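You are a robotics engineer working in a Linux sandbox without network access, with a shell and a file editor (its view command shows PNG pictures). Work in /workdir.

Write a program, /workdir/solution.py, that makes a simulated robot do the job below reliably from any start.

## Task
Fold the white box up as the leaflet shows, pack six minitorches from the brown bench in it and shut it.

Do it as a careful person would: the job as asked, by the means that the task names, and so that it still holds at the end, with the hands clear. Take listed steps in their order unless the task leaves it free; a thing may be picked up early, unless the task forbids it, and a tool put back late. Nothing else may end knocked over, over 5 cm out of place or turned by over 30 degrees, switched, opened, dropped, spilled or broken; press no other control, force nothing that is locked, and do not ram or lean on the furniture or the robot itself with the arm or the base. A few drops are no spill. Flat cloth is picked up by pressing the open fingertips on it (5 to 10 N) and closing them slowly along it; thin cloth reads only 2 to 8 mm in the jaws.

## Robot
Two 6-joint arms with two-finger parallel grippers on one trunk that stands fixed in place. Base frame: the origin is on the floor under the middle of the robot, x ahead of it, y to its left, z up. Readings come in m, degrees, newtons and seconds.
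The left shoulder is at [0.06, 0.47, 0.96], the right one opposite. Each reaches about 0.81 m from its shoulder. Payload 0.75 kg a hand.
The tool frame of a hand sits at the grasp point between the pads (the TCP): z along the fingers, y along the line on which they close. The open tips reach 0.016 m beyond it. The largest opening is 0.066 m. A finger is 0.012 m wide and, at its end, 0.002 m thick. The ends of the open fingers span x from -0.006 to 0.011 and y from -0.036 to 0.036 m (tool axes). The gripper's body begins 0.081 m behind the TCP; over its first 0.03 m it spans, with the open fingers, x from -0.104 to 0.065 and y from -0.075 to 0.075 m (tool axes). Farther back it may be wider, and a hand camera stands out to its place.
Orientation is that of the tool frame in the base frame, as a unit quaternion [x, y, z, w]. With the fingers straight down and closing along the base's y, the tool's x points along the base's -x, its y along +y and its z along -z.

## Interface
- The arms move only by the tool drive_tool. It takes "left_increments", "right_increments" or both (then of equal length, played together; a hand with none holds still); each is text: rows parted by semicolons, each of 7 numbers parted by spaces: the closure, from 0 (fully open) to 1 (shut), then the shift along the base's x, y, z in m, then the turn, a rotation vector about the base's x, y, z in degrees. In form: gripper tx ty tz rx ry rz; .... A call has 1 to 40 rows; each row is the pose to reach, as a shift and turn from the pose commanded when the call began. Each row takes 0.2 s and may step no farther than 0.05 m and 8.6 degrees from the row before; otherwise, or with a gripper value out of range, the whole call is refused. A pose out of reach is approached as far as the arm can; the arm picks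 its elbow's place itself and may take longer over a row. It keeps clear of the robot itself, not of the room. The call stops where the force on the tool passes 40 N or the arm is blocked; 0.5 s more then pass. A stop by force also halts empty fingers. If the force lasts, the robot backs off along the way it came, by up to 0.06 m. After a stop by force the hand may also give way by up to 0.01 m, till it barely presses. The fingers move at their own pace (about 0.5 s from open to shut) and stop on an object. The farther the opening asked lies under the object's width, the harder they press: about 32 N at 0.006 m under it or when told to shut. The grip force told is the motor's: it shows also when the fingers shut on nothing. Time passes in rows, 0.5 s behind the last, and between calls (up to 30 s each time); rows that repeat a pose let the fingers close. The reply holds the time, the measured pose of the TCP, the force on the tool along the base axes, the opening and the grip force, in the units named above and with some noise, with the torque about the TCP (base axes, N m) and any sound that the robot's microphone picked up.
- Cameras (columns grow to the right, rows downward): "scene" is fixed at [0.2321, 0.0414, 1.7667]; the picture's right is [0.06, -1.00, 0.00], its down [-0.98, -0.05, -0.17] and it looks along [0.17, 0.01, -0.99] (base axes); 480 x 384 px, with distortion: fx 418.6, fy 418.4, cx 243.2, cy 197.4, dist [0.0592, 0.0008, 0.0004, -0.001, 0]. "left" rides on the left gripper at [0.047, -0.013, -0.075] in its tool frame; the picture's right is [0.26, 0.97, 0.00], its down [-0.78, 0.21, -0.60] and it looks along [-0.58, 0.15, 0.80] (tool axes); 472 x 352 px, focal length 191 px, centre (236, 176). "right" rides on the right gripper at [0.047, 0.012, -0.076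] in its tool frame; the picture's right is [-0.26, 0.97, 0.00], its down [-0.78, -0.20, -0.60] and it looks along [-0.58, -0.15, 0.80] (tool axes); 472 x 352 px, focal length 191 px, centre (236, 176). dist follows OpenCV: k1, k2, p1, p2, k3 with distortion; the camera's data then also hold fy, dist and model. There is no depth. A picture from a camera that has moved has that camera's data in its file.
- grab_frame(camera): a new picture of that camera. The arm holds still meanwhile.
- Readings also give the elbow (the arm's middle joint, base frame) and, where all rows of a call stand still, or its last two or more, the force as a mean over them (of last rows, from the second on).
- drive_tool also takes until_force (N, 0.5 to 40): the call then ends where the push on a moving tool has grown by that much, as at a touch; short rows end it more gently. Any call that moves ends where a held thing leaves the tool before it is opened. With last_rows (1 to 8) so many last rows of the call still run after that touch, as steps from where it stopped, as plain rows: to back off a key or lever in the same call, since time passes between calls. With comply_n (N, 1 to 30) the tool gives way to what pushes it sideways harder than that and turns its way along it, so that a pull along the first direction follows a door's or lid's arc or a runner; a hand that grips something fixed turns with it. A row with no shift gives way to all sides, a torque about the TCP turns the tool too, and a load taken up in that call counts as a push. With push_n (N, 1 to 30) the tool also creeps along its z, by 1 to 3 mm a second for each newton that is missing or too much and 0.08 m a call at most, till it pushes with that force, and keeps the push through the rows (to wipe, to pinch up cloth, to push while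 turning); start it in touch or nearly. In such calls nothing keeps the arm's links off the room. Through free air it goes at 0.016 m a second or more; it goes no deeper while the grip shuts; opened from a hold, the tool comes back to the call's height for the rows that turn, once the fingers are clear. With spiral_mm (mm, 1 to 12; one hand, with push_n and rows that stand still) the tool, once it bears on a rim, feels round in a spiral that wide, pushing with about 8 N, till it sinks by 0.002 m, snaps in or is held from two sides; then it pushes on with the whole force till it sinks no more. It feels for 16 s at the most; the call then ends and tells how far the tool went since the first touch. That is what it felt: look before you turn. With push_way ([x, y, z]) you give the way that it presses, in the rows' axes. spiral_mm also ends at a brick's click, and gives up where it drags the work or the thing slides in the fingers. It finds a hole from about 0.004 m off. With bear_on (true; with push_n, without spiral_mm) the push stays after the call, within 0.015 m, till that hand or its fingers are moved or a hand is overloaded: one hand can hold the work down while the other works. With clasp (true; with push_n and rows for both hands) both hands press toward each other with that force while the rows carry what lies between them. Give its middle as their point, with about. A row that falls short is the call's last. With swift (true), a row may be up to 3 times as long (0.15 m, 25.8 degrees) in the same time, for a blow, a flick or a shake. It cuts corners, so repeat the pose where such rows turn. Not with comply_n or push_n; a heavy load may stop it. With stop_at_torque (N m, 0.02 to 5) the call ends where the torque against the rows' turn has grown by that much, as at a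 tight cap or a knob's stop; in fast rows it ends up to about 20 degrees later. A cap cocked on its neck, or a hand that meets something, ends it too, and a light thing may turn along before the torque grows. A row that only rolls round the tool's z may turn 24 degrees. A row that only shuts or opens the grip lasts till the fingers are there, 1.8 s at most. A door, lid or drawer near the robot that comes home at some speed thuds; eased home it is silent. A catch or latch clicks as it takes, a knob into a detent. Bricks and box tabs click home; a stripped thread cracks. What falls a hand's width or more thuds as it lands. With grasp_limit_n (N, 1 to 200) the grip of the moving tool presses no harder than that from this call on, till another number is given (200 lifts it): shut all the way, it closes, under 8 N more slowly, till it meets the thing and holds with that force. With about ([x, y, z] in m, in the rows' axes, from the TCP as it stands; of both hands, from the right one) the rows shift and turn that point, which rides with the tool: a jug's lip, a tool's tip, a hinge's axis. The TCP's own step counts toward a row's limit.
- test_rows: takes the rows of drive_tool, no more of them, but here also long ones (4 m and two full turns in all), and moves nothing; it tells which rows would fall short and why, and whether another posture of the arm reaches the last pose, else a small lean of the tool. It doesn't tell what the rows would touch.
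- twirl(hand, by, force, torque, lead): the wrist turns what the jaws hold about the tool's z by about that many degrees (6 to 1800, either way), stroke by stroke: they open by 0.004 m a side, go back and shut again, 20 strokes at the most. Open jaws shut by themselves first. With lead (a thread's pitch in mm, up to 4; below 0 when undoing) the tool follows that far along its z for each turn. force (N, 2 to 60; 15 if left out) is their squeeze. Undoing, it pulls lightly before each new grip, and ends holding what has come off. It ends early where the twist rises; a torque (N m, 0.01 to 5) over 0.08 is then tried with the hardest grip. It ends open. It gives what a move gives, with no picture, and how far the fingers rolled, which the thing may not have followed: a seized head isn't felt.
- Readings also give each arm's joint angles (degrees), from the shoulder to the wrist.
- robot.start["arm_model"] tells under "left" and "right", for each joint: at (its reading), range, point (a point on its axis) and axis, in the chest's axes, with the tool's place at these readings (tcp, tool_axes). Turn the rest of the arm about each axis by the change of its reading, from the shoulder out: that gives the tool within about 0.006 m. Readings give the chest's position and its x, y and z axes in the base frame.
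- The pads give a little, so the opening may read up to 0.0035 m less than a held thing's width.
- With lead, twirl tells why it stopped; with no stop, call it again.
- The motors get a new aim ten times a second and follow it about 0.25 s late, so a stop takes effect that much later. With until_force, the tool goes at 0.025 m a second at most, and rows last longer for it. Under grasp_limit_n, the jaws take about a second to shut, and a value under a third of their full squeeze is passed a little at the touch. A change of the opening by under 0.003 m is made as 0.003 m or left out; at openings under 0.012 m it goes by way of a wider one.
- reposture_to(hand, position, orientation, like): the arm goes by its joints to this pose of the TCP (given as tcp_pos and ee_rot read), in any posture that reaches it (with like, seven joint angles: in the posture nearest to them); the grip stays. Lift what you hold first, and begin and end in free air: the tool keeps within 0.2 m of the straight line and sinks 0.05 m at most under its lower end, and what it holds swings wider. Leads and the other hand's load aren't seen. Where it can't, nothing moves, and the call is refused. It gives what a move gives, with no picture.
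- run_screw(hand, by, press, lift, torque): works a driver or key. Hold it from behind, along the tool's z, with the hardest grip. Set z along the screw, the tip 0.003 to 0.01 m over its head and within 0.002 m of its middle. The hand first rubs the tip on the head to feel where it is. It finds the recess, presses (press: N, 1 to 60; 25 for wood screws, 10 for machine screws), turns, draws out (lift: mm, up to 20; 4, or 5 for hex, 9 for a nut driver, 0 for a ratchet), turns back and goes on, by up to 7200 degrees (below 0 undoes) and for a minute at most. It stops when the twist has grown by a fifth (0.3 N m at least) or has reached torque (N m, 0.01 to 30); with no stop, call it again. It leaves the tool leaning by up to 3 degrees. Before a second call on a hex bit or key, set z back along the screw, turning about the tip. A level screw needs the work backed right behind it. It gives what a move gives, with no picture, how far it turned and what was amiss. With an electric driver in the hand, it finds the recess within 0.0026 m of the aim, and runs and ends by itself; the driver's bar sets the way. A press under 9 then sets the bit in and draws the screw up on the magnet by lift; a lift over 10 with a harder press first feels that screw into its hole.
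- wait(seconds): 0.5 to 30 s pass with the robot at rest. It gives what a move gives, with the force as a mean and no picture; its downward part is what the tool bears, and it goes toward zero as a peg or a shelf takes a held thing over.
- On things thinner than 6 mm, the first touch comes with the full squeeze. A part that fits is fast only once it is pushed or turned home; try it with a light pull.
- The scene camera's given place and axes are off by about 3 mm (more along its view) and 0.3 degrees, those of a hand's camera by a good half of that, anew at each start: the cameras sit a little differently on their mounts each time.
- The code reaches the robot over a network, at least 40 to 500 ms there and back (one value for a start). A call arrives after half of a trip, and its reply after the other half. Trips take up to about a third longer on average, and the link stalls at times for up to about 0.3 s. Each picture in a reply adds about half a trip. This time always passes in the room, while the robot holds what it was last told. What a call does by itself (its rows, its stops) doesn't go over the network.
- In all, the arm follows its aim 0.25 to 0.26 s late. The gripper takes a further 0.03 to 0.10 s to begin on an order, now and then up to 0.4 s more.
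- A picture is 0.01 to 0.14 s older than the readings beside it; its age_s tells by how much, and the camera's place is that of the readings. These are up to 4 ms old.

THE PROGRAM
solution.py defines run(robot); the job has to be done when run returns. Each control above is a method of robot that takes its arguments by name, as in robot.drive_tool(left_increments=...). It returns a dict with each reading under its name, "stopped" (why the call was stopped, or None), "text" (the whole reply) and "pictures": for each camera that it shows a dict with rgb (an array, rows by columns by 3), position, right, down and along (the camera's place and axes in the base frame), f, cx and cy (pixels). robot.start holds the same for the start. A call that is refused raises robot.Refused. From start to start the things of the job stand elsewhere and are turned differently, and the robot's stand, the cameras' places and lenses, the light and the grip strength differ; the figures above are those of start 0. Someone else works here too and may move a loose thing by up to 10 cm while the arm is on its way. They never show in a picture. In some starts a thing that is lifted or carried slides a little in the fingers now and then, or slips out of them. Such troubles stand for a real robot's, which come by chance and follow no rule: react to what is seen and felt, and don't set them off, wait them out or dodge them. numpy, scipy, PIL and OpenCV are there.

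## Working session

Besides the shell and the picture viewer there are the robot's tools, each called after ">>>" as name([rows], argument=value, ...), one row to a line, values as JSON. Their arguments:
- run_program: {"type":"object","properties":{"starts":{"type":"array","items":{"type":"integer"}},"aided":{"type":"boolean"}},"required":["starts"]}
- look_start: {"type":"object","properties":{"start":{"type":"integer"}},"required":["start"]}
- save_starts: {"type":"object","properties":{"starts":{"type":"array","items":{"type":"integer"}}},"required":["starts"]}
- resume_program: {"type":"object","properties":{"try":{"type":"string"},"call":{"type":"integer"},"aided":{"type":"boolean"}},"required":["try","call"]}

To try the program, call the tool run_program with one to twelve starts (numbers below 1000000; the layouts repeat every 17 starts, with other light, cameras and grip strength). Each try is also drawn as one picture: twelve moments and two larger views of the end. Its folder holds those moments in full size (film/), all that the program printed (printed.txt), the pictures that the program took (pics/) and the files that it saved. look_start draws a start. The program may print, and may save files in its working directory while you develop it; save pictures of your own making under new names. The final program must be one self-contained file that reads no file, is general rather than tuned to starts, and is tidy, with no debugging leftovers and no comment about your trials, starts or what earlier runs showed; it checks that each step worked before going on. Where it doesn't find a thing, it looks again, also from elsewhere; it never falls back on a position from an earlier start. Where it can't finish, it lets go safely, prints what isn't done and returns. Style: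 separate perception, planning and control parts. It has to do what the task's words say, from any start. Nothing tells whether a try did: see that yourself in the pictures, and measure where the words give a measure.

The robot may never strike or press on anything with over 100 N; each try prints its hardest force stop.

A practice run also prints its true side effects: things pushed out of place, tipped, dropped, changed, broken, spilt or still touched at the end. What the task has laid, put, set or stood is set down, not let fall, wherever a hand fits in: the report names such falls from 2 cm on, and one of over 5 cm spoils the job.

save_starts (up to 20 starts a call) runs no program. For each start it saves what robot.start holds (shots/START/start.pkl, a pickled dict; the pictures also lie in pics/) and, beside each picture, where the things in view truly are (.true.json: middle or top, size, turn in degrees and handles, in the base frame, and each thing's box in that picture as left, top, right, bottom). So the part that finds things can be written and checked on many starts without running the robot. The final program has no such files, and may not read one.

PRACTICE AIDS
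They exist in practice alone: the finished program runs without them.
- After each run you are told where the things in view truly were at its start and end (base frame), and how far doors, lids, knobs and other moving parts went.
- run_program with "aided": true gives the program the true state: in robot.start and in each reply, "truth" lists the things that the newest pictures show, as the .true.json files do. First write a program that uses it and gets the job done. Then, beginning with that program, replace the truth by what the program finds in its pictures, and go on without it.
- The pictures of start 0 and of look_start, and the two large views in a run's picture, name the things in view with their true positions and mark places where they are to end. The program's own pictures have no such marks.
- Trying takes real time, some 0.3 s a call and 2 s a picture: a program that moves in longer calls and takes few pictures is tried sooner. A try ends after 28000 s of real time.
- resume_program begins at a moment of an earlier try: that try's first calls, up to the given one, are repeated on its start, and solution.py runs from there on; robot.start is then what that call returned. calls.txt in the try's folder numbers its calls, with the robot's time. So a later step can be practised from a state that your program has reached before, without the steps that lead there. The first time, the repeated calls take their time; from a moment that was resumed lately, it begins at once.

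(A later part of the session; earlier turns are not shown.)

>>> run_program(starts=[4,6,7,8,10,11,14,19], aided=true)

```text
start 4: the program ran to its end; ended at 1050 s after 388 calls; force stops 0; side effects: none; picture: runs/066_start4/film.png
truly, at the start (base frame, m): white box middle [0.458, 0.152, 0.741], turned 6.0 degrees; minitorch middle [0.648, -0.129, 0.749], turned 22.0 degrees; white box inside top [0.458, 0.154, 0.743], turned 6.0 degrees; minitorch middle [0.314, -0.108, 0.749], turned 1.0 degrees; minitorch middle [0.398, -0.164, 0.749], turned -12.0 degrees; minitorch middle [0.405, -0.231, 0.749], turned -4.0 degrees; minitorch middle [0.409, -0.098, 0.749], turned -7.0 degrees; minitorch middle [0.497, -0.165, 0.749], turned -7.0 degrees; white box left side middle [0.333, 0.14, 0.741], turned to 0.0 degrees (shut 90.0, open 0.0); white box inner wall middle [0.475, -0.012, 0.741], turned to -0.0 degrees (shut 90.0, open 0.0); white box left front ear middle [0.344, 0.028, 0.741], turned to -0.0 degrees (shut 90.0, open 0.0); white box wall top middle [0.472, 0.015, 0.741], turned to -0.0 degrees (shut 90.0, open 0.0); white box left back ear middle [0.322, 0.249, 0.741], turned to 0.0 degrees (shut 90.0, open 0.0); white box front wall middle [0.469, 0.042, 0.741], turned to -0.0 degrees (shut 90.0, open 0.0); white box back wall middle [0.447, 0.263, 0.741], turned to -0.0 degrees (shut 90.0, open 0.0); white box left lid wing middle [0.321, 0.359, 0.741], turned to 0.0 degrees (shut 90.0, open 0.0)
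truly, at the end (base frame, m): white box middle [0.348, 0.072, 0.741], turned -1.0 degrees; white box inside top [0.348, 0.073, 0.743], turned -1.0 degrees; minitorch middle [0.306, 0.112, 0.752], turned -1.0 degrees; minitorch middle [0.389, 0.071, 0.752], turned -3.0 degrees; minitorch middle [0.305, 0.072, 0.752], turned -5.0 degrees; minitorch middle [0.388, 0.028, 0.752], turned 0.0 degrees; minitorch middle [0.305, 0.032, 0.752], turned -1.0 degrees; white box lid flap middle [0.348, 0.105, 0.928], turned to 74.9 degrees (shut 90.0, open 0.0); white box lid middle [0.349, 0.156, 0.855], turned to 59.2 degrees (shut 90.0, open 0.0); white box left lid wing middle [0.251, 0.139, 0.851], turned to 88.5 degrees (shut 90.0, open 0.0); white box right lid wing middle [0.446, 0.136, 0.851], turned to 87.8 degrees (shut 90.0, open 0.0); white box back wall middle [0.349, 0.173, 0.761], turned to 53.2 degrees (shut 90.0, open 0.0); white box left side middle [0.246, 0.073, 0.766], turned to 89.5 degrees (shut 90.0, open 0.0); white box wall top middle [0.347, -0.012, 0.79], turned to 86.6 degrees (shut 90.0, open 0.0); white box right side middle [0.449, 0.07, 0.766], turned to 89.5 degrees (shut 90.0, open 0.0); white box inner wall middle [0.347, -0.008, 0.766], turned to 92.5 degrees (shut 90.0, open 0.0)
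truly, parts that move: white box left side turns from 90 (shut) to 0 (open) degrees: 0 at the start, 0 to 116.9 on the way, 89.5 at the end; white box inner wall turns from 90 (shut) to 0 (open) degrees: -0 at the start, -0 to 104.8 on the way, 92.5 at the end; white box left front ear turns from 90 (shut) to 0 (open) degrees: -0 at the start, -0.1 to 139.6 on the way, 89.6 at the end; white box wall top turns from 90 (shut) to 0 (open) degrees: -0 at the start, -0.2 to 96.8 on the way, 86.6 at the end; white box left back ear turns from 90 (shut) to 0 (open) degrees: 0 at the start, 0 to 160.4 on the way, 89.7 at the end; white box front wall turns from 90 (shut) to 0 (open) degrees: -0 at the start, -0.4 to 91.5 on the way, 89.4 at the end; white box back wall turns from 90 (shut) to 0 (open) degrees: -0 at the start, -0.1 to 90.6 on the way, 53.2 at the end; white box left lid wing turns from 90 (shut) to 0 (open) degrees: 0 at the start, -0.4 to 155.7 on the way, 88.5 at the end
Not yet done: shut the box.
Not yet done: shut the box.
A mishap (shut the box): the left hand finds no way to its work.
A mishap (shut the box): the left hand finds no way to its work.
TROUBLE it did not work in 4 tries

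start 6: the program ran to its end; ended at 1059 s after 404 calls; force stops 0; side effects: none; picture: runs/066_start6/film.png
truly, at the start (base frame, m): white box middle [0.413, 0.16, 0.741], turned 14.0 degrees; minitorch middle [0.306, -0.113, 0.749], turned 7.0 degrees; white box inside top [0.413, 0.162, 0.743], turned 14.0 degrees; minitorch middle [0.457, -0.189, 0.749], turned -4.0 degrees; minitorch middle [0.467, -0.099, 0.749], turned -6.0 degrees; minitorch middle [0.567, -0.158, 0.749], turned 15.0 degrees; minitorch middle [0.607, -0.085, 0.749], turned 6.0 degrees; minitorch middle [0.346, -0.174, 0.749], turned 18.0 degrees; white box left side middle [0.291, 0.13, 0.741], turned to 0.0 degrees (shut 90.0, open 0.0); white box left front ear middle [0.318, 0.021, 0.741], turned to -0.0 degrees (shut 90.0, open 0.0); white box inner wall middle [0.453, 0.0, 0.741], turned to -0.0 degrees (shut 90.0, open 0.0); white box wall top middle [0.446, 0.026, 0.741], turned to -0.0 degrees (shut 90.0, open 0.0); white box left back ear middle [0.265, 0.237, 0.741], turned to 0.0 degrees (shut 90.0, open 0.0); white box front wall middle [0.44, 0.052, 0.741], turned to -0.0 degrees (shut 90.0, open 0.0); white box back wall middle [0.386, 0.268, 0.741], turned to -0.0 degrees (shut 90.0, open 0.0); white box left lid wing middle [0.248, 0.345, 0.741], turned to 0.0 degrees (shut 90.0, open 0.0)
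truly, at the end (base frame, m): white box middle [0.335, 0.123, 0.741], turned 0.0 degrees; white box inside top [0.335, 0.125, 0.743], turned 0.0 degrees; white box back wall middle [0.335, 0.211, 0.766], turned to 87.5 degrees (shut 90.0, open 0.0); black plug middle [0.492, 0.73, 0.746], turned -90.0 degrees
truly, parts that move: white box left side turns from 90 (shut) to 0 (open) degrees: 0 at the start, 0 to 116.2 on the way, 89.5 at the end; white box left front ear turns from 90 (shut) to 0 (open) degrees: -0 at the start, -0 to 140 on the way, 89.6 at the end; white box inner wall turns from 90 (shut) to 0 (open) degrees: -0 at the start, -0 to 108.9 on the way, 93.3 at the end; white box wall top turns from 90 (shut) to 0 (open) degrees: -0 at the start, -0.2 to 97.8 on the way, 85.8 at the end; white box left back ear turns from 90 (shut) to 0 (open) degrees: 0 at the start, 0 to 160.2 on the way, 90.5 at the end; white box front wall turns from 90 (shut) to 0 (open) degrees: -0 at the start, -0.3 to 91.5 on the way, 89.4 at the end; white box back wall turns from 90 (shut) to 0 (open) degrees: -0 at the start, -0.1 to 90.5 on the way, 87.5 at the end; white box left lid wing turns from 90 (shut) to 0 (open) degrees: 0 at the start, 0 to 154 on the way, 88.5 at the end
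! not seen
The end

start 7: the program ran to its end; ended at 1121 s after 403 calls; force stops 1, the hardest at 40 N; side effects: none; picture: runs/066_start7/film.png
truly, at the start (base frame, m): white box middle [0.4, 0.202, 0.741], turned -13.0 degrees; minitorch middle [0.35, -0.117, 0.749], turned 9.0 degrees; white box inside top [0.4, 0.203, 0.743], turned -13.0 degrees; minitorch middle [0.563, -0.014, 0.749], turned 2.0 degrees; minitorch middle [0.567, -0.07, 0.749], turned 5.0 degrees; minitorch middle [0.319, -0.021, 0.749], turned 3.0 degrees; minitorch middle [0.436, -0.062, 0.749], turned 3.0 degrees; minitorch middle [0.468, -0.15, 0.749], turned 1.0 degrees; white box front wall middle [0.375, 0.094, 0.741], turned to -0.0 degrees (shut 90.0, open 0.0); white box wall top middle [0.369, 0.067, 0.741], turned to -0.0 degrees (shut 90.0, open 0.0); white box left front ear middle [0.253, 0.12, 0.741], turned to -0.0 degrees (shut 90.0, open 0.0); white box inner wall middle [0.363, 0.041, 0.741], turned to -0.0 degrees (shut 90.0, open 0.0); white box left side middle [0.277, 0.23, 0.741], turned to 0.0 degrees (shut 90.0, open 0.0); white box right front ear middle [0.498, 0.064, 0.741], turned to -0.0 degrees (shut 90.0, open 0.0); white box right side middle [0.523, 0.174, 0.741], turned to 0.0 degrees (shut 90.0, open 0.0); white box back wall middle [0.425, 0.31, 0.741], turned to -0.0 degrees (shut 90.0, open 0.0)
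truly, at the end (base frame, m): white box middle [0.344, 0.107, 0.741], turned -1.0 degrees; minitorch middle [0.302, 0.155, 0.752], turned 0.0 degrees; white box inside top [0.344, 0.108, 0.743], turned -1.0 degrees; minitorch middle [0.388, 0.154, 0.752], turned 1.0 degrees; minitorch middle [0.383, 0.115, 0.752], turned 1.0 degrees; minitorch middle [0.302, 0.112, 0.752], turned -2.0 degrees; minitorch middle [0.387, 0.071, 0.752], turned 0.0 degrees; minitorch middle [0.3, 0.072, 0.752], turned 0.0 degrees; white box left lid wing middle [0.248, 0.301, 0.823], turned to 88.9 degrees (shut 90.0, open 0.0); white box lid flap middle [0.346, 0.372, 0.864], turned to 74.8 degrees (shut 90.0, open 0.0); white box lid middle [0.346, 0.306, 0.805], turned to -0.2 degrees (shut 90.0, open 0.0); white box left back ear middle [0.269, 0.19, 0.766], turned to 90.8 degrees (shut 90.0, open 0.0); white box right lid wing middle [0.443, 0.299, 0.823], turned to 88.6 degrees (shut 90.0, open 0.0); white box back wall middle [0.345, 0.214, 0.753], turned to 29.5 degrees (shut 90.0, open 0.0); white box left side middle [0.242, 0.108, 0.766], turned to 89.0 degrees (shut 90.0, open 0.0); white box right back ear middle [0.419, 0.188, 0.766], turned to 91.5 degrees (shut 90.0, open 0.0)
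truly, parts that move: white box front wall turns from 90 (shut) to 0 (open) degrees: -0 at the start, -0.5 to 91.5 on the way, 89.4 at the end; white box wall top turns from 90 (shut) to 0 (open) degrees: -0 at the start, -0.2 to 97 on the way, 85.8 at the end; white box left front ear turns from 90 (shut) to 0 (open) degrees: -0 at the start, -0.4 to 139.7 on the way, 89.6 at the end; white box inner wall turns from 90 (shut) to 0 (open) degrees: -0 at the start, -0 to 109.3 on the way, 93.4 at the end; white box left side turns from 90 (shut) to 0 (open) degrees: 0 at the start, 0 to 116.9 on the way, 89 at the end; white box right front ear turns from 90 (shut) to 0 (open) degrees: -0 at the start, -0.7 to 140.2 on the way, 89.6 at the end; white box right side turns from 90 (shut) to 0 (open) degrees: 0 at the start, 0 to 117.4 on the way, 89.1 at the end; white box back wall turns from 90 (shut) to 0 (open) degrees: -0 at the start, -0.6 to 35.9 on the way, 29.5 at the end
! not seen
A mishap (shut the box): a move was cut short (stopped in row 9 (left hand): the force on the tool passed its limit at 40 N (the readings are from after the stop); the commanded pose is now the measured one).
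A mishap (shut the box): the box is not where it was.
Not yet done: shut the box.
Not yet done: shut the box.
TROUBLE it did not work in 4 tries

start 8: the program ran to its end; ended at 1199 s after 485 calls; force stops 0; side effects: minitorch was let fall 5 cm into its place; picture: runs/066_start8/film.png
truly, at the start (base frame, m): white box middle [0.447, 0.112, 0.741], turned 9.0 degrees; minitorch middle [0.315, -0.227, 0.749], turned -3.0 degrees; white box inside top [0.447, 0.113, 0.743], turned 9.0 degrees; minitorch middle [0.605, -0.206, 0.749], turned -24.0 degrees; minitorch middle [0.589, -0.129, 0.749], turned -2.0 degrees; minitorch middle [0.439, -0.246, 0.749], turned 16.0 degrees; minitorch middle [0.467, -0.144, 0.749], turned -22.0 degrees; minitorch middle [0.323, -0.162, 0.749], turned 8.0 degrees; white box left side middle [0.323, 0.091, 0.741], turned to 0.0 degrees (shut 90.0, open 0.0); white box left front ear middle [0.342, -0.02, 0.741], turned to -0.0 degrees (shut 90.0, open 0.0); white box left back ear middle [0.305, 0.2, 0.741], turned to 0.0 degrees (shut 90.0, open 0.0); white box front wall middle [0.465, 0.002, 0.741], turned to -0.0 degrees (shut 90.0, open 0.0); white box wall top middle [0.47, -0.025, 0.741], turned to -0.0 degrees (shut 90.0, open 0.0); white box back wall middle [0.429, 0.221, 0.741], turned to -0.0 degrees (shut 90.0, open 0.0); white box inner wall middle [0.474, -0.051, 0.741], turned to -0.0 degrees (shut 90.0, open 0.0); white box left lid wing middle [0.297, 0.31, 0.741], turned to 0.0 degrees (shut 90.0, open 0.0)
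truly, at the end (base frame, m): white box middle [0.349, 0.073, 0.741], turned 3.0 degrees; minitorch middle [0.301, 0.116, 0.752], turned 1.0 degrees; minitorch middle [0.389, 0.076, 0.752], turned 2.0 degrees; minitorch middle [0.309, 0.07, 0.752], turned 3.0 degrees; minitorch middle [0.413, 0.034, 0.752], turned 2.0 degrees; minitorch middle [0.311, 0.025, 0.752], turned 2.0 degrees; white box lid flap middle [0.346, 0.127, 0.938], turned to 72.8 degrees (shut 90.0, open 0.0); white box lid middle [0.344, 0.168, 0.858], turned to 53.0 degrees (shut 90.0, open 0.0); white box left lid wing middle [0.248, 0.144, 0.856], turned to 89.5 degrees (shut 90.0, open 0.0); white box right lid wing middle [0.443, 0.154, 0.856], turned to 87.5 degrees (shut 90.0, open 0.0); white box back wall middle [0.344, 0.174, 0.761], turned to 52.0 degrees (shut 90.0, open 0.0); white box left side middle [0.247, 0.068, 0.766], turned to 89.0 degrees (shut 90.0, open 0.0); white box wall top middle [0.353, -0.011, 0.79], turned to 86.4 degrees (shut 90.0, open 0.0); white box right side middle [0.45, 0.078, 0.766], turned to 89.0 degrees (shut 90.0, open 0.0); white box inner wall middle [0.352, -0.007, 0.766], turned to 92.7 degrees (shut 90.0, open 0.0); white box front wall middle [0.353, -0.014, 0.766], turned to 89.4 degrees (shut 90.0, open 0.0)
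truly, parts that move: white box left side turns from 90 (shut) to 0 (open) degrees: 0 at the start, 0 to 122.6 on the way, 89 at the end; white box left front ear turns from 90 (shut) to 0 (open) degrees: -0 at the start, -0.2 to 139.8 on the way, 89.6 at the end; white box left back ear turns from 90 (shut) to 0 (open) degrees: 0 at the start, 0 to 159.3 on the way, 89.7 at the end; white box front wall turns from 90 (shut) to 0 (open) degrees: -0 at the start, -0.8 to 91.5 on the way, 89.4 at the end; white box wall top turns from 90 (shut) to 0 (open) degrees: -0 at the start, -0.2 to 96.7 on the way, 86.4 at the end; white box back wall turns from 90 (shut) to 0 (open) degrees: -0 at the start, -0.4 to 90.6 on the way, 52 at the end; white box inner wall turns from 90 (shut) to 0 (open) degrees: -0 at the start, -0 to 109.1 on the way, 92.7 at the end; white box left lid wing turns from 90 (shut) to 0 (open) degrees: 0 at the start, -0.2 to 159 on the way, 89.5 at the end
! not seen
! not seen
Not yet done: shut the box.
Not yet done: shut the box.
A mishap (shut the box): the box is not where it was.
A mishap (shut the box): the left hand finds no way to its work.
TROUBLE it did not work in 4 tries

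start 10: the program ran to its end; ended at 982 s after 359 calls; force stops 0; side effects: none; picture: runs/066_start10/film.png
truly, at the start (base frame, m): white box middle [0.441, 0.169, 0.741], turned -2.0 degrees; minitorch middle [0.594, -0.131, 0.749], turned -19.0 degrees; white box inside top [0.441, 0.17, 0.743], turned -2.0 degrees; minitorch middle [0.325, -0.145, 0.749], turned 14.0 degrees; minitorch middle [0.563, -0.066, 0.749], turned -7.0 degrees; minitorch middle [0.319, -0.052, 0.749], turned 4.0 degrees; minitorch middle [0.415, -0.06, 0.749], turned -1.0 degrees; minitorch middle [0.456, -0.12, 0.749], turned 10.0 degrees; white box left front ear middle [0.311, 0.061, 0.741], turned to -0.0 degrees (shut 90.0, open 0.0); white box left side middle [0.316, 0.174, 0.741], turned to 0.0 degrees (shut 90.0, open 0.0); white box front wall middle [0.437, 0.058, 0.741], turned to -0.0 degrees (shut 90.0, open 0.0); white box wall top middle [0.436, 0.031, 0.741], turned to -0.0 degrees (shut 90.0, open 0.0); white box inner wall middle [0.435, 0.004, 0.741], turned to -0.0 degrees (shut 90.0, open 0.0); white box left back ear middle [0.32, 0.284, 0.741], turned to 0.0 degrees (shut 90.0, open 0.0); white box back wall middle [0.446, 0.279, 0.741], turned to -0.0 degrees (shut 90.0, open 0.0); white box right front ear middle [0.562, 0.051, 0.741], turned to -0.0 degrees (shut 90.0, open 0.0)
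truly, at the end (base frame, m): white box middle [0.34, 0.122, 0.741], turned 0.0 degrees; white box inside top [0.34, 0.123, 0.743], turned 0.0 degrees; white box back wall middle [0.34, 0.209, 0.766], turned to 87.5 degrees (shut 90.0, open 0.0)
truly, parts that move: white box left front ear turns from 90 (shut) to 0 (open) degrees: -0 at the start, -0.2 to 139.8 on the way, 89.6 at the end; white box left side turns from 90 (shut) to 0 (open) degrees: 0 at the start, 0 to 115.3 on the way, 89.5 at the end; white box front wall turns from 90 (shut) to 0 (open) degrees: -0 at the start, -2 to 91.6 on the way, 89.4 at the end; white box wall top turns from 90 (shut) to 0 (open) degrees: -0 at the start, -0.2 to 96.8 on the way, 86.4 at the end; white box inner wall turns from 90 (shut) to 0 (open) degrees: -0 at the start, -0 to 109.5 on the way, 92.7 at the end; white box left back ear turns from 90 (shut) to 0 (open) degrees: 0 at the start, 0 to 160.9 on the way, 90.3 at the end; white box back wall turns from 90 (shut) to 0 (open) degrees: -0 at the start, -0.2 to 90.6 on the way, 87.5 at the end; white box right front ear turns from 90 (shut) to 0 (open) degrees: -0 at the start, -0.1 to 140.5 on the way, 89.6 at the end
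! not seen
The end

start 11: the program ran to its end; ended at 1071 s after 416 calls; force stops 0; side effects: none; picture: runs/066_start11/film.png
truly, at the start (base frame, m): white box middle [0.45, 0.154, 0.741], turned 29.0 degrees; minitorch middle [0.326, -0.194, 0.749], turned 17.0 degrees; white box inside top [0.449, 0.155, 0.743], turned 29.0 degrees; minitorch middle [0.612, -0.125, 0.749], turned 14.0 degrees; minitorch middle [0.458, -0.099, 0.749], turned -7.0 degrees; minitorch middle [0.347, -0.081, 0.749], turned -14.0 degrees; minitorch middle [0.539, -0.238, 0.749], turned 18.0 degrees; minitorch middle [0.42, -0.189, 0.749], turned -1.0 degrees; white box left side middle [0.339, 0.094, 0.741], turned to 0.0 degrees (shut 90.0, open 0.0); white box left front ear middle [0.393, -0.005, 0.742], turned to -0.0 degrees (shut 90.0, open 0.0); white box left back ear middle [0.287, 0.191, 0.742], turned to 0.0 degrees (shut 90.0, open 0.0); white box front wall middle [0.503, 0.057, 0.742], turned to -0.0 degrees (shut 90.0, open 0.0); white box back wall middle [0.397, 0.251, 0.741], turned to 0.0 degrees (shut 90.0, open 0.0); white box wall top middle [0.516, 0.033, 0.742], turned to -0.0 degrees (shut 90.0, open 0.0); white box left lid wing middle [0.243, 0.291, 0.741], turned to 0.0 degrees (shut 90.0, open 0.0); white box inner wall middle [0.529, 0.009, 0.742], turned to -0.0 degrees (shut 90.0, open 0.0)
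truly, at the end (base frame, m): white box middle [0.335, 0.123, 0.741], turned -1.0 degrees; white box inside top [0.335, 0.124, 0.743], turned -1.0 degrees; black plug middle [0.492, 0.68, 0.746], turned -90.0 degrees; white box back wall middle [0.337, 0.21, 0.766], turned to 87.4 degrees (shut 90.0, open 0.0)
truly, parts that move: white box left side turns from 90 (shut) to 0 (open) degrees: 0 at the start, 0 to 120.5 on the way, 89.5 at the end; white box left front ear turns from 90 (shut) to 0 (open) degrees: -0 at the start, -0.2 to 139.4 on the way, 89.6 at the end; white box left back ear turns from 90 (shut) to 0 (open) degrees: 0 at the start, 0 to 159.2 on the way, 89.9 at the end; white box front wall turns from 90 (shut) to 0 (open) degrees: -0 at the start, -0.2 to 91.5 on the way, 89.4 at the end; white box back wall turns from 90 (shut) to 0 (open) degrees: 0 at the start, -0.5 to 90.6 on the way, 87.4 at the end; white box wall top turns from 90 (shut) to 0 (open) degrees: -0 at the start, -0.2 to 96.5 on the way, 86.4 at the end; white box left lid wing turns from 90 (shut) to 0 (open) degrees: 0 at the start, -0.8 to 158.8 on the way, 88.6 at the end; white box inner wall turns from 90 (shut) to 0 (open) degrees: -0 at the start, -0 to 105.1 on the way, 92.8 at the end
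A mishap (fold in the far back ear): the box is not where it was.
The end

start 14: the program ran to its end; ended at 1089 s after 379 calls; force stops 0; side effects: none; picture: runs/066_start14/film.png
truly, at the start (base frame, m): white box middle [0.419, 0.134, 0.741], turned 13.0 degrees; minitorch middle [0.423, -0.244, 0.749], turned 14.0 degrees; white box inside top [0.418, 0.135, 0.743], turned 13.0 degrees; minitorch middle [0.454, -0.142, 0.749], turned 21.0 degrees; minitorch middle [0.312, -0.119, 0.749], turned -27.0 degrees; minitorch middle [0.597, -0.17, 0.749], turned 1.0 degrees; minitorch middle [0.571, -0.249, 0.749], turned 7.0 degrees; minitorch middle [0.318, -0.213, 0.749], turned -2.0 degrees; white box left front ear middle [0.323, -0.005, 0.741], turned to -0.0 degrees (shut 90.0, open 0.0); white box left side middle [0.297, 0.105, 0.741], turned to 0.0 degrees (shut 90.0, open 0.0); white box front wall middle [0.444, 0.026, 0.741], turned to -0.0 degrees (shut 90.0, open 0.0); white box wall top middle [0.451, -0.001, 0.741], turned to -0.0 degrees (shut 90.0, open 0.0); white box left back ear middle [0.271, 0.212, 0.741], turned to 0.0 degrees (shut 90.0, open 0.0); white box inner wall middle [0.457, -0.027, 0.741], turned to -0.0 degrees (shut 90.0, open 0.0); white box back wall middle [0.393, 0.241, 0.741], turned to -0.0 degrees (shut 90.0, open 0.0); white box right front ear middle [0.567, 0.053, 0.741], turned to -0.0 degrees (shut 90.0, open 0.0)
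truly, at the end (base frame, m): white box middle [0.335, 0.124, 0.741], turned 0.0 degrees; white box inside top [0.335, 0.126, 0.743], turned 0.0 degrees; black plug middle [0.492, 0.68, 0.746], turned -90.0 degrees; white box back wall middle [0.335, 0.212, 0.766], turned to 87.7 degrees (shut 90.0, open 0.0)
truly, parts that move: white box left front ear turns from 90 (shut) to 0 (open) degrees: -0 at the start, -0.1 to 140.1 on the way, 89.6 at the end; white box left side turns from 90 (shut) to 0 (open) degrees: 0 at the start, 0 to 117.2 on the way, 89.6 at the end; white box front wall turns from 90 (shut) to 0 (open) degrees: -0 at the start, -0.8 to 91.6 on the way, 89.4 at the end; white box wall top turns from 90 (shut) to 0 (open) degrees: -0 at the start, -0.2 to 96.4 on the way, 84.4 at the end; white box left back ear turns from 90 (shut) to 0 (open) degrees: 0 at the start, -0.4 to 159.7 on the way, 91.4 at the end; white box inner wall turns from 90 (shut) to 0 (open) degrees: -0 at the start, -0 to 109.2 on the way, 94.7 at the end; white box back wall turns from 90 (shut) to 0 (open) degrees: -0 at the start, -0.3 to 90.6 on the way, 87.7 at the end; white box right front ear turns from 90 (shut) to 0 (open) degrees: -0 at the start, -0.2 to 140.6 on the way, 89.6 at the end
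The end

start 19: the program ran to its end; ended at 1259 s after 429 calls; force stops 0; side effects: none; picture: runs/066_start19/film.png
truly, at the start (base frame, m): white box middle [0.447, 0.198, 0.741], turned -2.0 degrees; minitorch middle [0.416, -0.129, 0.749], turned -12.0 degrees; white box inside top [0.447, 0.2, 0.743], turned -2.0 degrees; minitorch middle [0.45, -0.045, 0.749], turned -4.0 degrees; minitorch middle [0.311, -0.116, 0.749], turned -16.0 degrees; minitorch middle [0.36, -0.059, 0.749], turned -1.0 degrees; minitorch middle [0.548, -0.069, 0.749], turned 5.0 degrees; minitorch middle [0.606, -0.14, 0.749], turned -22.0 degrees; white box left front ear middle [0.317, 0.091, 0.741], turned to -0.0 degrees (shut 90.0, open 0.0); white box left side middle [0.321, 0.203, 0.741], turned to 0.0 degrees (shut 90.0, open 0.0); white box front wall middle [0.443, 0.088, 0.741], turned to -0.0 degrees (shut 90.0, open 0.0); white box wall top middle [0.442, 0.06, 0.741], turned to -0.0 degrees (shut 90.0, open 0.0); white box inner wall middle [0.441, 0.033, 0.741], turned to -0.0 degrees (shut 90.0, open 0.0); white box left back ear middle [0.326, 0.313, 0.741], turned to 0.0 degrees (shut 90.0, open 0.0); white box back wall middle [0.451, 0.309, 0.741], turned to -0.0 degrees (shut 90.0, open 0.0); white box right front ear middle [0.568, 0.081, 0.741], turned to -0.0 degrees (shut 90.0, open 0.0)
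truly, at the end (base frame, m): white box middle [0.348, 0.095, 0.741], turned 0.0 degrees; white box inside top [0.348, 0.096, 0.743], turned 0.0 degrees; white box back wall middle [0.349, 0.183, 0.766], turned to 87.0 degrees (shut 90.0, open 0.0)
truly, parts that move: white box left front ear turns from 90 (shut) to 0 (open) degrees: -0 at the start, -0.1 to 139.9 on the way, 89.6 at the end; white box left side turns from 90 (shut) to 0 (open) degrees: 0 at the start, 0 to 115.8 on the way, 89.4 at the end; white box front wall turns from 90 (shut) to 0 (open) degrees: -0 at the start, -1.3 to 91.2 on the way, 89.4 at the end; white box wall top turns from 90 (shut) to 0 (open) degrees: -0 at the start, -0.2 to 98.5 on the way, 87.7 at the end; white box inner wall turns from 90 (shut) to 0 (open) degrees: -0 at the start, -0 to 108.9 on the way, 91.5 at the end; white box left back ear turns from 90 (shut) to 0 (open) degrees: 0 at the start, 0 to 160.3 on the way, 89.4 at the end; white box back wall turns from 90 (shut) to 0 (open) degrees: -0 at the start, -0.4 to 90.6 on the way, 87 at the end; white box right front ear turns from 90 (shut) to 0 (open) degrees: -0 at the start, -0.3 to 139.9 on the way, 89.6 at the end
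A mishap (fold up the front wall and roll it): the inner wall is jammed on an ear.
A mishap (raise the back wall and the lid): the right hand does not hold the front wall.
Not yet done: shut the box.
The end
```

```bash
cd /workdir; for s in 4 6 7 8 10 11 14 19; do echo "== $s"; sed -n '/STEP 13/,$p' runs/066_start$s/trace.txt | grep -v "^MARK\|^STEP" | sed -E 's/(inner|ridge|front|NS|FS|NBE|FBE|NFE|FFE)[0-9\/]+ ?//g' | cut -c1-170 | head -11; done
```

```text
== 4
  see#355 right ok 0.83 x1  d(-0 1 -0) back32 lid4/1 flap69/69 NW90/89 FW88/88
#356 953s horn l[  1 267 125] e[2 1 0] g0.0/16 F4 r[ -1 -83  36] e[-1 -2 -2] g20.2/1 F5 | 337 118 741 y0 t0 flap69 FW88 
#357 960s up l[ 1 78 69] e[ 1 -1  3] g65.9/0 F6 r[ -2 -82  33] e[-2 -2 -6] g19.8/0 F3 | 337 115 741 y0 t0 back91 lid36 FW88 
#359 965s behind l[ 0 70 59] e[ 0  3 -1] g65.9/0 F5 r[  -3 -147  136] e[-3  0  0] g64.1/0 F-5 | 337 115 741 y0 t0 back91 NW89 flap68 lid51 FW88 
#360 969s low l[-1 68 59] e[-1  1 -2] g65.9/0 F2 r[  0 -80  85] e[0 1 2] g64.1/0 F2 | 337 115 741 y0 t0 back91 flap69 lid71 
#362 973s pushed l[ 0 68 58] e[ 0  1 -2] g65.9/0 F2 r[ -2 -54  84] e[-2  1  2] g25.6/1 F3 | 335 121 741 y-1 t0 back86 flap107 lid78 
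#363 975s in l[ 0 68 58] e[ 0  1 -2] g65.9/0 F2 r[ -2 -56  70] e[-2  1  1] g24.1/3 F4 | 335 121 741 y-1 t0 back86 flap106 lid82 
#364 980s pressed l[ 0 68 58] e[ 0  0 -2] g65.9/0 F2 r[ -3 -91  38] e[-3 -3 -7] g52.6/1 F6 | 335 121 741 y-1 t0 back90 flap88 lid92 
  see#369 left ok 1.00 x2 [0.42, 0.99, 0.35, 0.4, 1.0, 0.45] d(-3 -0 0) back88/88 lid75/93 flap69 NW90/89 FW88/88
Not yet done: shut the box.
  see#372 right ok 0.82 x4  d(-3 0 0) back90/88 lid78/93 flap69/86 NW90 FW88
== 6
  see#389 right ok 0.82 x1  d(0 0 -1) back31 lid5/2 flap69/68 NW91/89 FW90/89
#390 1013s horn l[  1 267 125] e[1 1 0] g0.0/16 F4 r[ -1 -83  36] e[-1 -2 -2] g20.9/1 F6 | 337 120 741 y1 t0 flap68 FW89 
#391 1020s up l[ 2 78 69] e[ 2 -1  3] g66.1/0 F6 r[ -2 -83  32] e[-2 -3 -6] g20.6/0 F4 | 337 117 741 y0 t0 back90 lid35 FW89 
#393 1025s behind l[ 2 71 60] e[2 3 0] g65.8/0 F5 r[   0 -147  137] e[0 0 1] g64.4/0 F-4 | 337 117 741 y0 t0 back90 NW89 flap68 lid50 FW89 
#394 1029s low l[ 1 69 59] e[ 1  2 -1] g65.8/0 F2 r[  1 -80  85] e[1 1 3] g64.4/0 F3 | 337 117 741 y0 t0 back90 flap68 lid70 
#396 1032s pushed l[ 1 69 59] e[ 1  1 -2] g66.1/0 F3 r[ -1 -54  83] e[-1  0  1] g25.5/1 F2 | 335 123 741 y0 t0 back86 flap104 lid78 
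#397 1034s in l[ 1 69 59] e[ 1  1 -2] g66.1/0 F3 r[ -1 -57  69] e[-1  0  0] g23.8/2 F5 | 335 124 741 y0 t0 back86 flap103 lid83 
#398 1039s pressed l[ 2 68 59] e[ 2  1 -1] g65.8/0 F2 r[ -4 -91  41] e[-4 -2 -5] g52.2/0 F4 | 335 123 741 y0 t0 back90 flap88 lid92 
  see#403 left ok 1.00 x2 [0.31, 1.0, 0.39, 0.4, 0.42, 0.66] d(-3 1 0) back88/88 lid92/92 flap69/87 NW91/88 FW90
The end
== 7
  see#346 right ok 0.71 x1  d(-7 -2 -1) back31 flap71/69 NW91/89 FW89/89
#347 954s horn l[ -1 268 126] e[0 1 1] g0.0/24 F4 r[ -2 -82  36] e[-2  0 -3] g19.8/1 F4 | 344 119 741 y0 t0 flap69 FW89
   #348 SAYS ['stopped in row 9 (left hand): the force on the tool passed its limit at 40 N (the readings are from after the ']
A mishap (shut the box): a move was cut short (stopped in row 9 (left hand): the force on the tool passed its limit at 40 N (the readings are from after the stop); the co
  see#355 left ok 0.72 x13 [0.34, 0.19, 0.47, 0.72, 0.36, 0.0] d(-7 -1 -0) back28/28 lid-2/-3 flap70/68 NW91/89 FW89/89
  see#357 left BAD 0.50 x2  d(-7 -1 -0) back28/28 lid-2 flap70 NW91 FW89/89
  see#357 left ok 0.61 x0  d(-7 -9 1) back28/28 lid-2 flap70 NW91 FW89/89
  see#358 left BAD 0.54 x0  d(-7 -9 1) back28/28 lid-2 flap70 NW91 FW89/89
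  see#358 left ok 0.66 x1  d(-7 -35 1) back29/28 lid-2 flap70 NW91 FW89/89
A mishap (shut the box): the box is not where it was.
  see#361 left ok 0.72 x3  d(-5 -2 0) back28/28 lid-2/-3 flap68/68 NW91/89 FW89/89
== 8
  see#444 right ok 0.79 x3  d(1 5 0) back31 lid4/2 flap71/68 NW91/90 FW89/89
#445 1083s horn l[  1 268 122] e[ 1  1 -3] g0.0/19 F3 r[ -1 -83  36] e[-1 -2 -3] g20.6/1 F6 | 335 116 741 y0 t0 flap68 FW89 
#446 1090s up l[ 1 79 69] e[1 0 2] g66.0/1 F5 r[ -2 -83  32] e[-2 -3 -6] g20.2/0 F4 | 335 113 741 y0 t0 back90 lid34 FW89 
#448 1095s behind l[ 1 70 60] e[ 1  3 -1] g65.8/0 F4 r[   0 -147  137] e[ 0 -1  1] g63.9/0 F-4 | 336 111 741 y0 t0 back91 NW90 flap68 lid48 FW89 
#449 1099s low l[ 0 68 60] e[ 0  1 -1] g65.8/0 F2 r[  1 -81  83] e[ 1 -1  1] g64.1/0 F2 | 336 110 741 y0 t0 back90 flap68 lid71 
#451 1102s pushed l[ 0 68 60] e[ 0  1 -1] g66.0/1 F3 r[  0 -54  85] e[0 1 3] g25.2/1 F4 | 334 118 741 y0 t0 back86 flap108 lid77 
#452 1104s in l[ 0 68 59] e[ 0  1 -1] g66.0/1 F3 r[  0 -57  69] e[0 0 0] g23.6/4 F5 | 334 118 741 y0 t0 back86 flap107 lid83 
#453 1109s pressed l[ 0 68 59] e[ 0  1 -1] g65.8/0 F2 r[ -1 -82  59] e[-1  7 14] g51.7/0 F19 | 334 118 741 y0 t0 back87 flap90 lid87 
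  see#458 left ok 1.00 x2 [0.47, 0.89, 0.4, 0.39, 1.0, 0.51] d(-1 5 0) back88/87 lid85/87 flap71/91 NW91/90 FW89
Not yet done: shut the box.
  see#461 right ok 0.69 x2  d(-1 5 0) back89/87 lid84/87 flap71/91 NW91 FW90
== 10
  see#344 right ok 0.75 x2  d(-4 1 -0) back29 lid4/2 flap70/69 NW92/89 FW89/89
#345 935s horn l[  0 269 124] e[ 1  2 -1] g0.0/26 F4 r[ -1 -83  37] e[-1 -1 -1] g20.3/2 F6 | 340 120 741 y0 t0 flap69 FW89 
#346 942s up l[ 2 79 68] e[ 2 -1  2] g65.8/0 F5 r[ -2 -83  33] e[-2 -3 -6] g19.9/0 F3 | 341 115 741 y0 t0 back91 lid34 FW89 
#348 947s behind l[ 2 70 61] e[2 3 0] g65.8/1 F4 r[  -1 -149  137] e[-1 -2  1] g64.2/0 F-4 | 341 113 741 y0 t0 back91 NW89 flap69 lid47 FW89 
#349 951s low l[ 0 68 60] e[ 0  1 -1] g65.8/0 F2 r[  1 -81  85] e[ 1 -1  3] g64.3/0 F2 | 341 113 741 y0 t0 back90 flap69 lid70 
#351 955s pushed l[ 1 68 59] e[ 1  1 -1] g65.8/0 F3 r[  0 -53  85] e[0 1 3] g25.5/1 F2 | 340 122 741 y0 t0 back86 flap106 lid77 
#352 957s in l[ 1 68 59] e[ 1  1 -1] g65.8/0 F3 r[  0 -57  70] e[0 0 1] g22.8/3 F4 | 340 122 741 y0 t0 back86 flap104 lid83 
#353 962s pressed l[ 1 68 59] e[ 1  1 -1] g65.8/0 F1 r[ -2 -92  40] e[-2 -4 -6] g51.9/1 F4 | 340 122 741 y0 t0 back90 flap89 lid92 
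  see#358 left ok 0.99 x1 [0.38, 0.99, 0.54, 0.36, 0.96, 0.7] d(-7 -2 -0) back87/88 lid92/93 flap70 NW92/89 FW89/89
The end
== 11
  see#401 right ok 0.73 x2  d(-2 3 0) back31 lid4/2 flap70/68 NW89/89 FW89/89
#402 1026s horn l[  1 267 124] e[ 1  1 -1] g0.0/22 F1 r[ -1 -84  36] e[-1 -2 -3] g20.2/1 F6 | 337 120 741 y0 t0 flap68 FW89 
#403 1033s up l[ 1 78 69] e[ 1 -1  3] g66.1/0 F6 r[ -1 -82  33] e[-1 -3 -6] g19.8/1 F3 | 337 118 741 y0 t0 back90 lid36 FW89 
#405 1037s behind l[ 1 71 60] e[1 3 0] g66.1/0 F6 r[  -2 -147  138] e[-2  0  1] g64.1/0 F-5 | 337 118 741 y0 t0 back91 NW89 flap68 lid50 FW89 
#406 1041s low l[ 0 69 59] e[ 0  1 -1] g65.9/0 F2 r[  1 -81  85] e[1 0 2] g64.1/0 F1 | 337 118 741 y-1 t0 back90 flap68 lid71 
#408 1045s pushed l[ 0 69 59] e[ 0  1 -1] g66.1/1 F3 r[ -1 -54  84] e[-1  1  2] g25.4/1 F-1 | 335 123 741 y-1 t0 back86 flap110 lid78 
#409 1046s in l[ 0 69 59] e[ 0  1 -1] g66.1/0 F2 r[  0 -57  71] e[0 0 2] g23.6/3 F4 | 335 123 741 y-1 t0 back86 flap106 lid82 
#410 1051s pressed l[ 1 68 59] e[ 1  1 -1] g65.9/0 F2 r[ -3 -92  40] e[-3 -4 -6] g52.7/1 F4 | 335 123 741 y-1 t0 back90 flap89 lid92 
  see#415 left ok 0.99 x1 [0.38, 0.99, 0.34, 0.36, 0.43, 0.69] d(-4 3 0) back88/87 lid92/93 flap70 NW89/89 FW89/89
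The end
== 14
  see#364 right ok 0.80 x3  d(0 2 0) back32 lid6/2 flap68/68 NW90/89 FW90/90
#365 1040s horn l[  1 267 127] e[1 1 2] g0.0/25 F3 r[ -2 -83  35] e[-2 -2 -3] g19.8/1 F6 | 337 119 741 y1 t0 flap68 lid2 FW90 
#366 1047s up l[ 2 78 70] e[ 2 -1  4] g66.0/0 F6 r[ -3 -82  33] e[-3 -2 -5] g19.8/1 F4 | 337 118 741 y0 t0 back91 lid34 FW90 
#368 1052s behind l[ 1 71 61] e[1 4 1] g66.0/0 F5 r[   0 -148  137] e[ 0 -1  1] g63.5/0 F-4 | 337 118 741 y0 t0 back91 flap68 NW89 lid48 FW90 
#369 1056s low l[ 0 69 60] e[ 0  2 -1] g66.0/0 F3 r[  0 -80  85] e[0 0 3] g63.5/0 F2 | 337 118 741 y0 t0 back91 flap68 lid71 
#371 1060s pushed l[ 0 69 60] e[ 0  2 -1] g66.0/0 F3 r[ -1 -52  85] e[-1  2  3] g25.1/0 F3 | 335 124 741 y0 t0 back86 flap107 lid78 
#372 1062s in l[ 0 69 60] e[ 0  2 -1] g66.0/0 F4 r[  0 -57  70] e[0 0 2] g23.2/2 F4 | 335 125 741 y0 t0 back86 flap100 lid83 
#373 1068s pressed l[ 0 69 60] e[ 0  2 -1] g66.0/0 F2 r[ -4 -93  39] e[-4 -4 -7] g51.8/1 F5 | 335 124 741 y0 t0 back91 flap89 lid92 
  see#378 left ok 0.99 x3 [0.34, 0.99, 0.35, 0.39, 0.99, 0.4] d(-3 1 -0) back88/88 lid92/93 flap68 NW90/89 FW90/90
The end
== 19
  see#394 right ok 0.71 x1  d(-4 2 -0) back31 lid5/2 flap69/68 NW91/89 FW90/89
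#395 1154s horn l[  0 267 124] e[1 1 0] g0.0/24 F1 r[ -1 -83  35] e[-1 -2 -3] g20.5/1 F5 | 341 118 741 y0 t0 flap68 FW89 
#396 1161s up l[ 2 78 70] e[ 2 -1  4] g66.0/0 F6 r[ -2 -82  32] e[-2 -2 -6] g20.2/0 F4 | 341 116 741 y0 t0 back91 lid36 FW89 
#398 1166s behind l[ 1 70 61] e[1 3 0] g66.0/0 F5 r[  -1 -147  137] e[-1 -1  0] g63.7/0 F-5 | 341 114 741 y0 t0 back91 NW89 flap68 lid49 FW89 
#399 1170s low l[-1 68 60] e[-1  1  0] g66.0/0 F3 r[  1 -80  86] e[1 0 3] g63.7/0 F3 | 341 114 741 y0 t0 back91 flap68 lid70 
#401 1174s pushed l[ 0 68 60] e[ 0  1 -1] g66.0/0 F4 r[ -2 -54  84] e[-2  0  2] g25.3/1 F1 | 339 120 741 y-1 t0 back86 flap110 lid78 
#402 1176s in l[ 0 68 60] e[ 0  1 -1] g66.0/1 F3 r[  0 -58  70] e[0 0 1] g23.2/3 F5 | 339 121 741 y-1 t0 back86 flap107 lid83 
   #403 SAYS ['stopped in row 1 (right hand): the held thing left the tool; the commanded pose is now the measured one']
#404 1183s pressed l[ 0 68 59] e[ 0  1 -1] g66.0/0 F3 r[ -4 -91  41] e[-4 -3 -5] g52.2/0 F3 | 340 121 741 y0 t0 back90 flap88 lid92 
  see#411 left ok 1.00 x2 [0.37, 0.99, 0.32, 0.36, 1.0, 0.43] d(-9 0 -0) back88/88 lid75/93 flap69 NW91/89 FW90/89
Not yet done: shut the box.
```

```bash
cd /workdir && sed -n '/STEP 12/,/STEP 13/p' runs/066_start8/trace.txt | grep -v "^  see" | sed -E 's/(inner|ridge|front|NS|FS|NBE|FBE|NFE|FFE|back|lid|flap|NW|FW)[0-9\/-]+ ?//g' | cut -c1-200
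```

```text
STEP 12 pack six torches 633s
torches [(272, -322, -24), (255, -246, -2), (107, -363, 15), (134, -262, -21), (-17, -346, -3), (-10, -281, 8)]
#238 654s gripped (0, 1) 0 False r[ 135 -260    5] e[0 1 0] g27.5/24 F4 | 336 117 741 y0 t0 
#239 656s carried r[  31 -173   34] e[-4 -2  1] g27.5/24 F2 | 336 117 741 y0 t0 
#242 660s laid r[  34 -172    3] e[-1  0 -2] g36.7/0 F4 | 336 117 741 y0 t0 
torches [(272, -322, -24), (256, -246, -2), (107, -363, 15), (-17, -346, -3), (-10, -281, 9), (35, -172, -29)]
#254 688s gripped (15, 1) 0 False l[  40 -173    6] e[ 0  1 -1] g27.9/23 F4 | 336 117 741 y0 t0 
#255 692s carried l[46 46 72] e[ 0  2 -1] g27.9/24 F-4 | 336 117 741 y0 t0 
#260 698s laid l[46 45  8] e[ 0  1 -1] g37.1/0 F4 | 336 117 741 y0 t0 
torches [(44, 45, 2), (271, -323, -24), (254, -247, -1), (106, -363, 15), (-18, -346, -3), (-11, -281, 8)]
#271 724s gripped (0, 1) 0 False r[  -9 -281    5] e[ 1 -1  0] g27.5/24 F4 | 336 117 741 y0 t0 
#272 727s carried r[  -8 -143   32] e[-2 -2 -1] g27.5/24 F2 | 336 117 741 y0 t0 
#274 730s laid r[  -9 -143    2] e[-3 -2 -2] g36.7/0 F2 | 336 117 741 y0 t0 
torches [(44, 45, 2), (271, -323, -24), (255, -247, -1), (106, -363, 15), (-18, -346, -3), (-10, -142, 1)]
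#286 756s gripped (0, -1) 0 False l[  -7 -142    5] e[ 1  0 -1] g27.7/24 F4 | 336 117 741 y0 t0 
#287 760s carried l[-40  43  71] e[ 1 -1 -1] g27.7/24 F-4 | 336 117 741 y0 t0 
#292 766s laid l[-41  43   7] e[ 0 -1  0] g36.9/0 F3 | 336 117 741 y0 t0 
torches [(-43, 42, 1), (44, 45, 2), (271, -322, -24), (255, -246, -1), (106, -363, 15), (-18, -346, -3)]
#302 789s gripped (15, 1) 0 False r[ 262 -245    7] e[1 0 0] g27.9/24 F4 | 336 117 741 y0 t0 
#303 792s carried r[  37 -143   34] e[-2 -2  0] g27.9/24 F-6 | 336 117 741 y0 t0 
#307 797s laid r[  37 -142    3] e[-2 -1 -2] g37.1/0 F3 | 336 117 741 y0 t0 
torches [(-43, 42, 1), (44, 45, 2), (271, -323, -24), (106, -363, 15), (-18, -346, -3), (32, -141, -1)]
! not seen
torches [(-43, 42, 0), (44, 45, 2), (271, -323, -23), (107, -363, 15), (-17, -346, -3), (-25, -203, 1)]
#324 841s gripped (0, -1) -7 False l[ -26 -205    6] e[ 0 -1 -2] g28.7/24 F4 | 336 117 741 y0 t0 
#325 845s carried l[42  6 69] e[ 1  3 -4] g28.7/24 F-3 | 336 117 741 y0 t0 
#330 851s laid l[41  3  7] e[0 0 0] g37.7/0 F3 | 336 117 741 y0 t0 
torches [(-43, 43, 0), (44, 4, 1), (44, 45, 2), (271, -323, -24), (106, -363, 15), (-18, -346, -3)]
#341 872s gripped (0, -1) 0 False r[ -19 -348    4] e[-3 -3 -2] g27.5/24 F3 | 336 117 741 y0 t0 
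#342 877s carried r[-43   0  75] e[-2 -3 -1] g27.4/23 F1 | 336 117 741 y0 t0 
#346 882s laid r[-42   2   9] e[-1 -1 -2] g36.6/0 F3 | 336 117 741 y0 t0 
torches [(-36, 2, 1), (-43, 42, 0), (44, 3, 0), (43, 45, 2), (271, -323, -24), (106, -363, 15)]
#358 910s gripped (0, 1) 0 False r[ 106 -362    6] e[-1  0  0] g27.5/24 F3 | 336 117 741 y0 t0 
#359 913s carried r[  30 -170   31] e[-3  1 -1] g27.5/24 F1 | 336 117 741 y0 t0 
#363 919s laid r[  35 -175    4] e[ 1 -4 -1] g36.7/0 F2 | 336 117 741 y0 t0 
torches [(-37, 2, 1), (-43, 42, 0), (44, 4, 1), (43, 46, 2), (271, -323, -24), (34, -175, 31)]
#375 945s gripped (0, 1) -7 False l[  33 -171    2] e[-2  4 -5] g28.6/24 F2 | 336 117 741 y0 t0 
#376 947s carried l[ 42 -39  72] e[ 1 -1  0] g28.6/24 F-4 | 336 117 741 y0 t0 
#381 954s laid l[ 41 -37   8] e[0 1 0] g37.7/0 F3 | 336 117 741 y0 t0 
torches [(-37, 1, 0), (39, 4, 1), (-43, 42, 0), (39, -37, 1), (44, 46, 2), (271, -323, -24)]
#391 972s gripped (15, -1) 0 False r[ 277 -325    3] e[-1 -1 -4] g27.9/24 F3 | 336 117 741 y0 t0 
#392 977s carried r[-42 -40  74] e[-5 -2  0] g27.5/24 F1 | 336 117 741 y0 t0 
#396 982s laid r[-35 -40   6] e[ 1 -2 -2] g36.7/0 F2 | 335 116 741 y0 t0 
torches [(-38, -43, -1), (29, -40, 3), (-37, 1, 0), (37, 4, 2), (-43, 41, 0), (43, 45, 2)]
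#404 1004s gripped (0, -1) 0 True l[ 26 -38   9] e[-1  2  1] g27.4/24 F4 | 335 116 741 y0 t0 
#405 1006s carried l[ 40 -38  73] e[-1  0  0] g27.4/24 F0 | 335 116 741 y0 t0 
#408 1010s laid l[ 40 -38   7] e[-1  0  0] g36.6/0 F3 | 335 116 741 y0 t0 
torches [(-37, -42, 0), (-37, 2, 0), (38, 4, 1), (-43, 42, -1), (56, -38, -1), (44, 46, 2)]
#416 1027s gripped (0, -1) 0 False l[ 57 -38   8] e[ 0  1 -1] g27.7/24 F4 | 335 116 741 y0 t0 
#417 1028s carried l[ 41 -38  71] e[ 0  0 -1] g27.7/24 F-4 | 335 116 741 y0 t0 
#421 1034s laid l[ 40 -37   6] e[-1  1 -1] g36.9/0 F3 | 335 116 741 y0 t0 
torches [(-39, -42, -1), (29, -41, 1), (-37, 2, 1), (40, 5, 1), (-43, 43, 0), (44, 46, 2)]
! not seen
torches [(-40, -42, -1), (27, -40, 0), (-37, 2, -1), (39, 4, 1), (-43, 42, 0), (43, 46, 2)]
#434 1060s gripped (0, 1) 0 False l[ 41 -38   7] e[ 0  1 -1] g27.7/23 F3 | 335 116 741 y0 t0 
   #435 SAYS ['stopped in row 6 (left hand): the held thing left the tool; the commanded pose is now the measured one']
#435 1063s carried l[ 39 -37  72] e[0 0 0] g0.0/20 F1 | 335 116 741 y0 t0 
torches [(-38, -42, 0), (-37, 3, 1), (37, 5, 2), (-43, 43, 0), (43, 46, 2), (43, -33, -3)]
MARK 13 440
STEP 13 shut the box 1067s
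```

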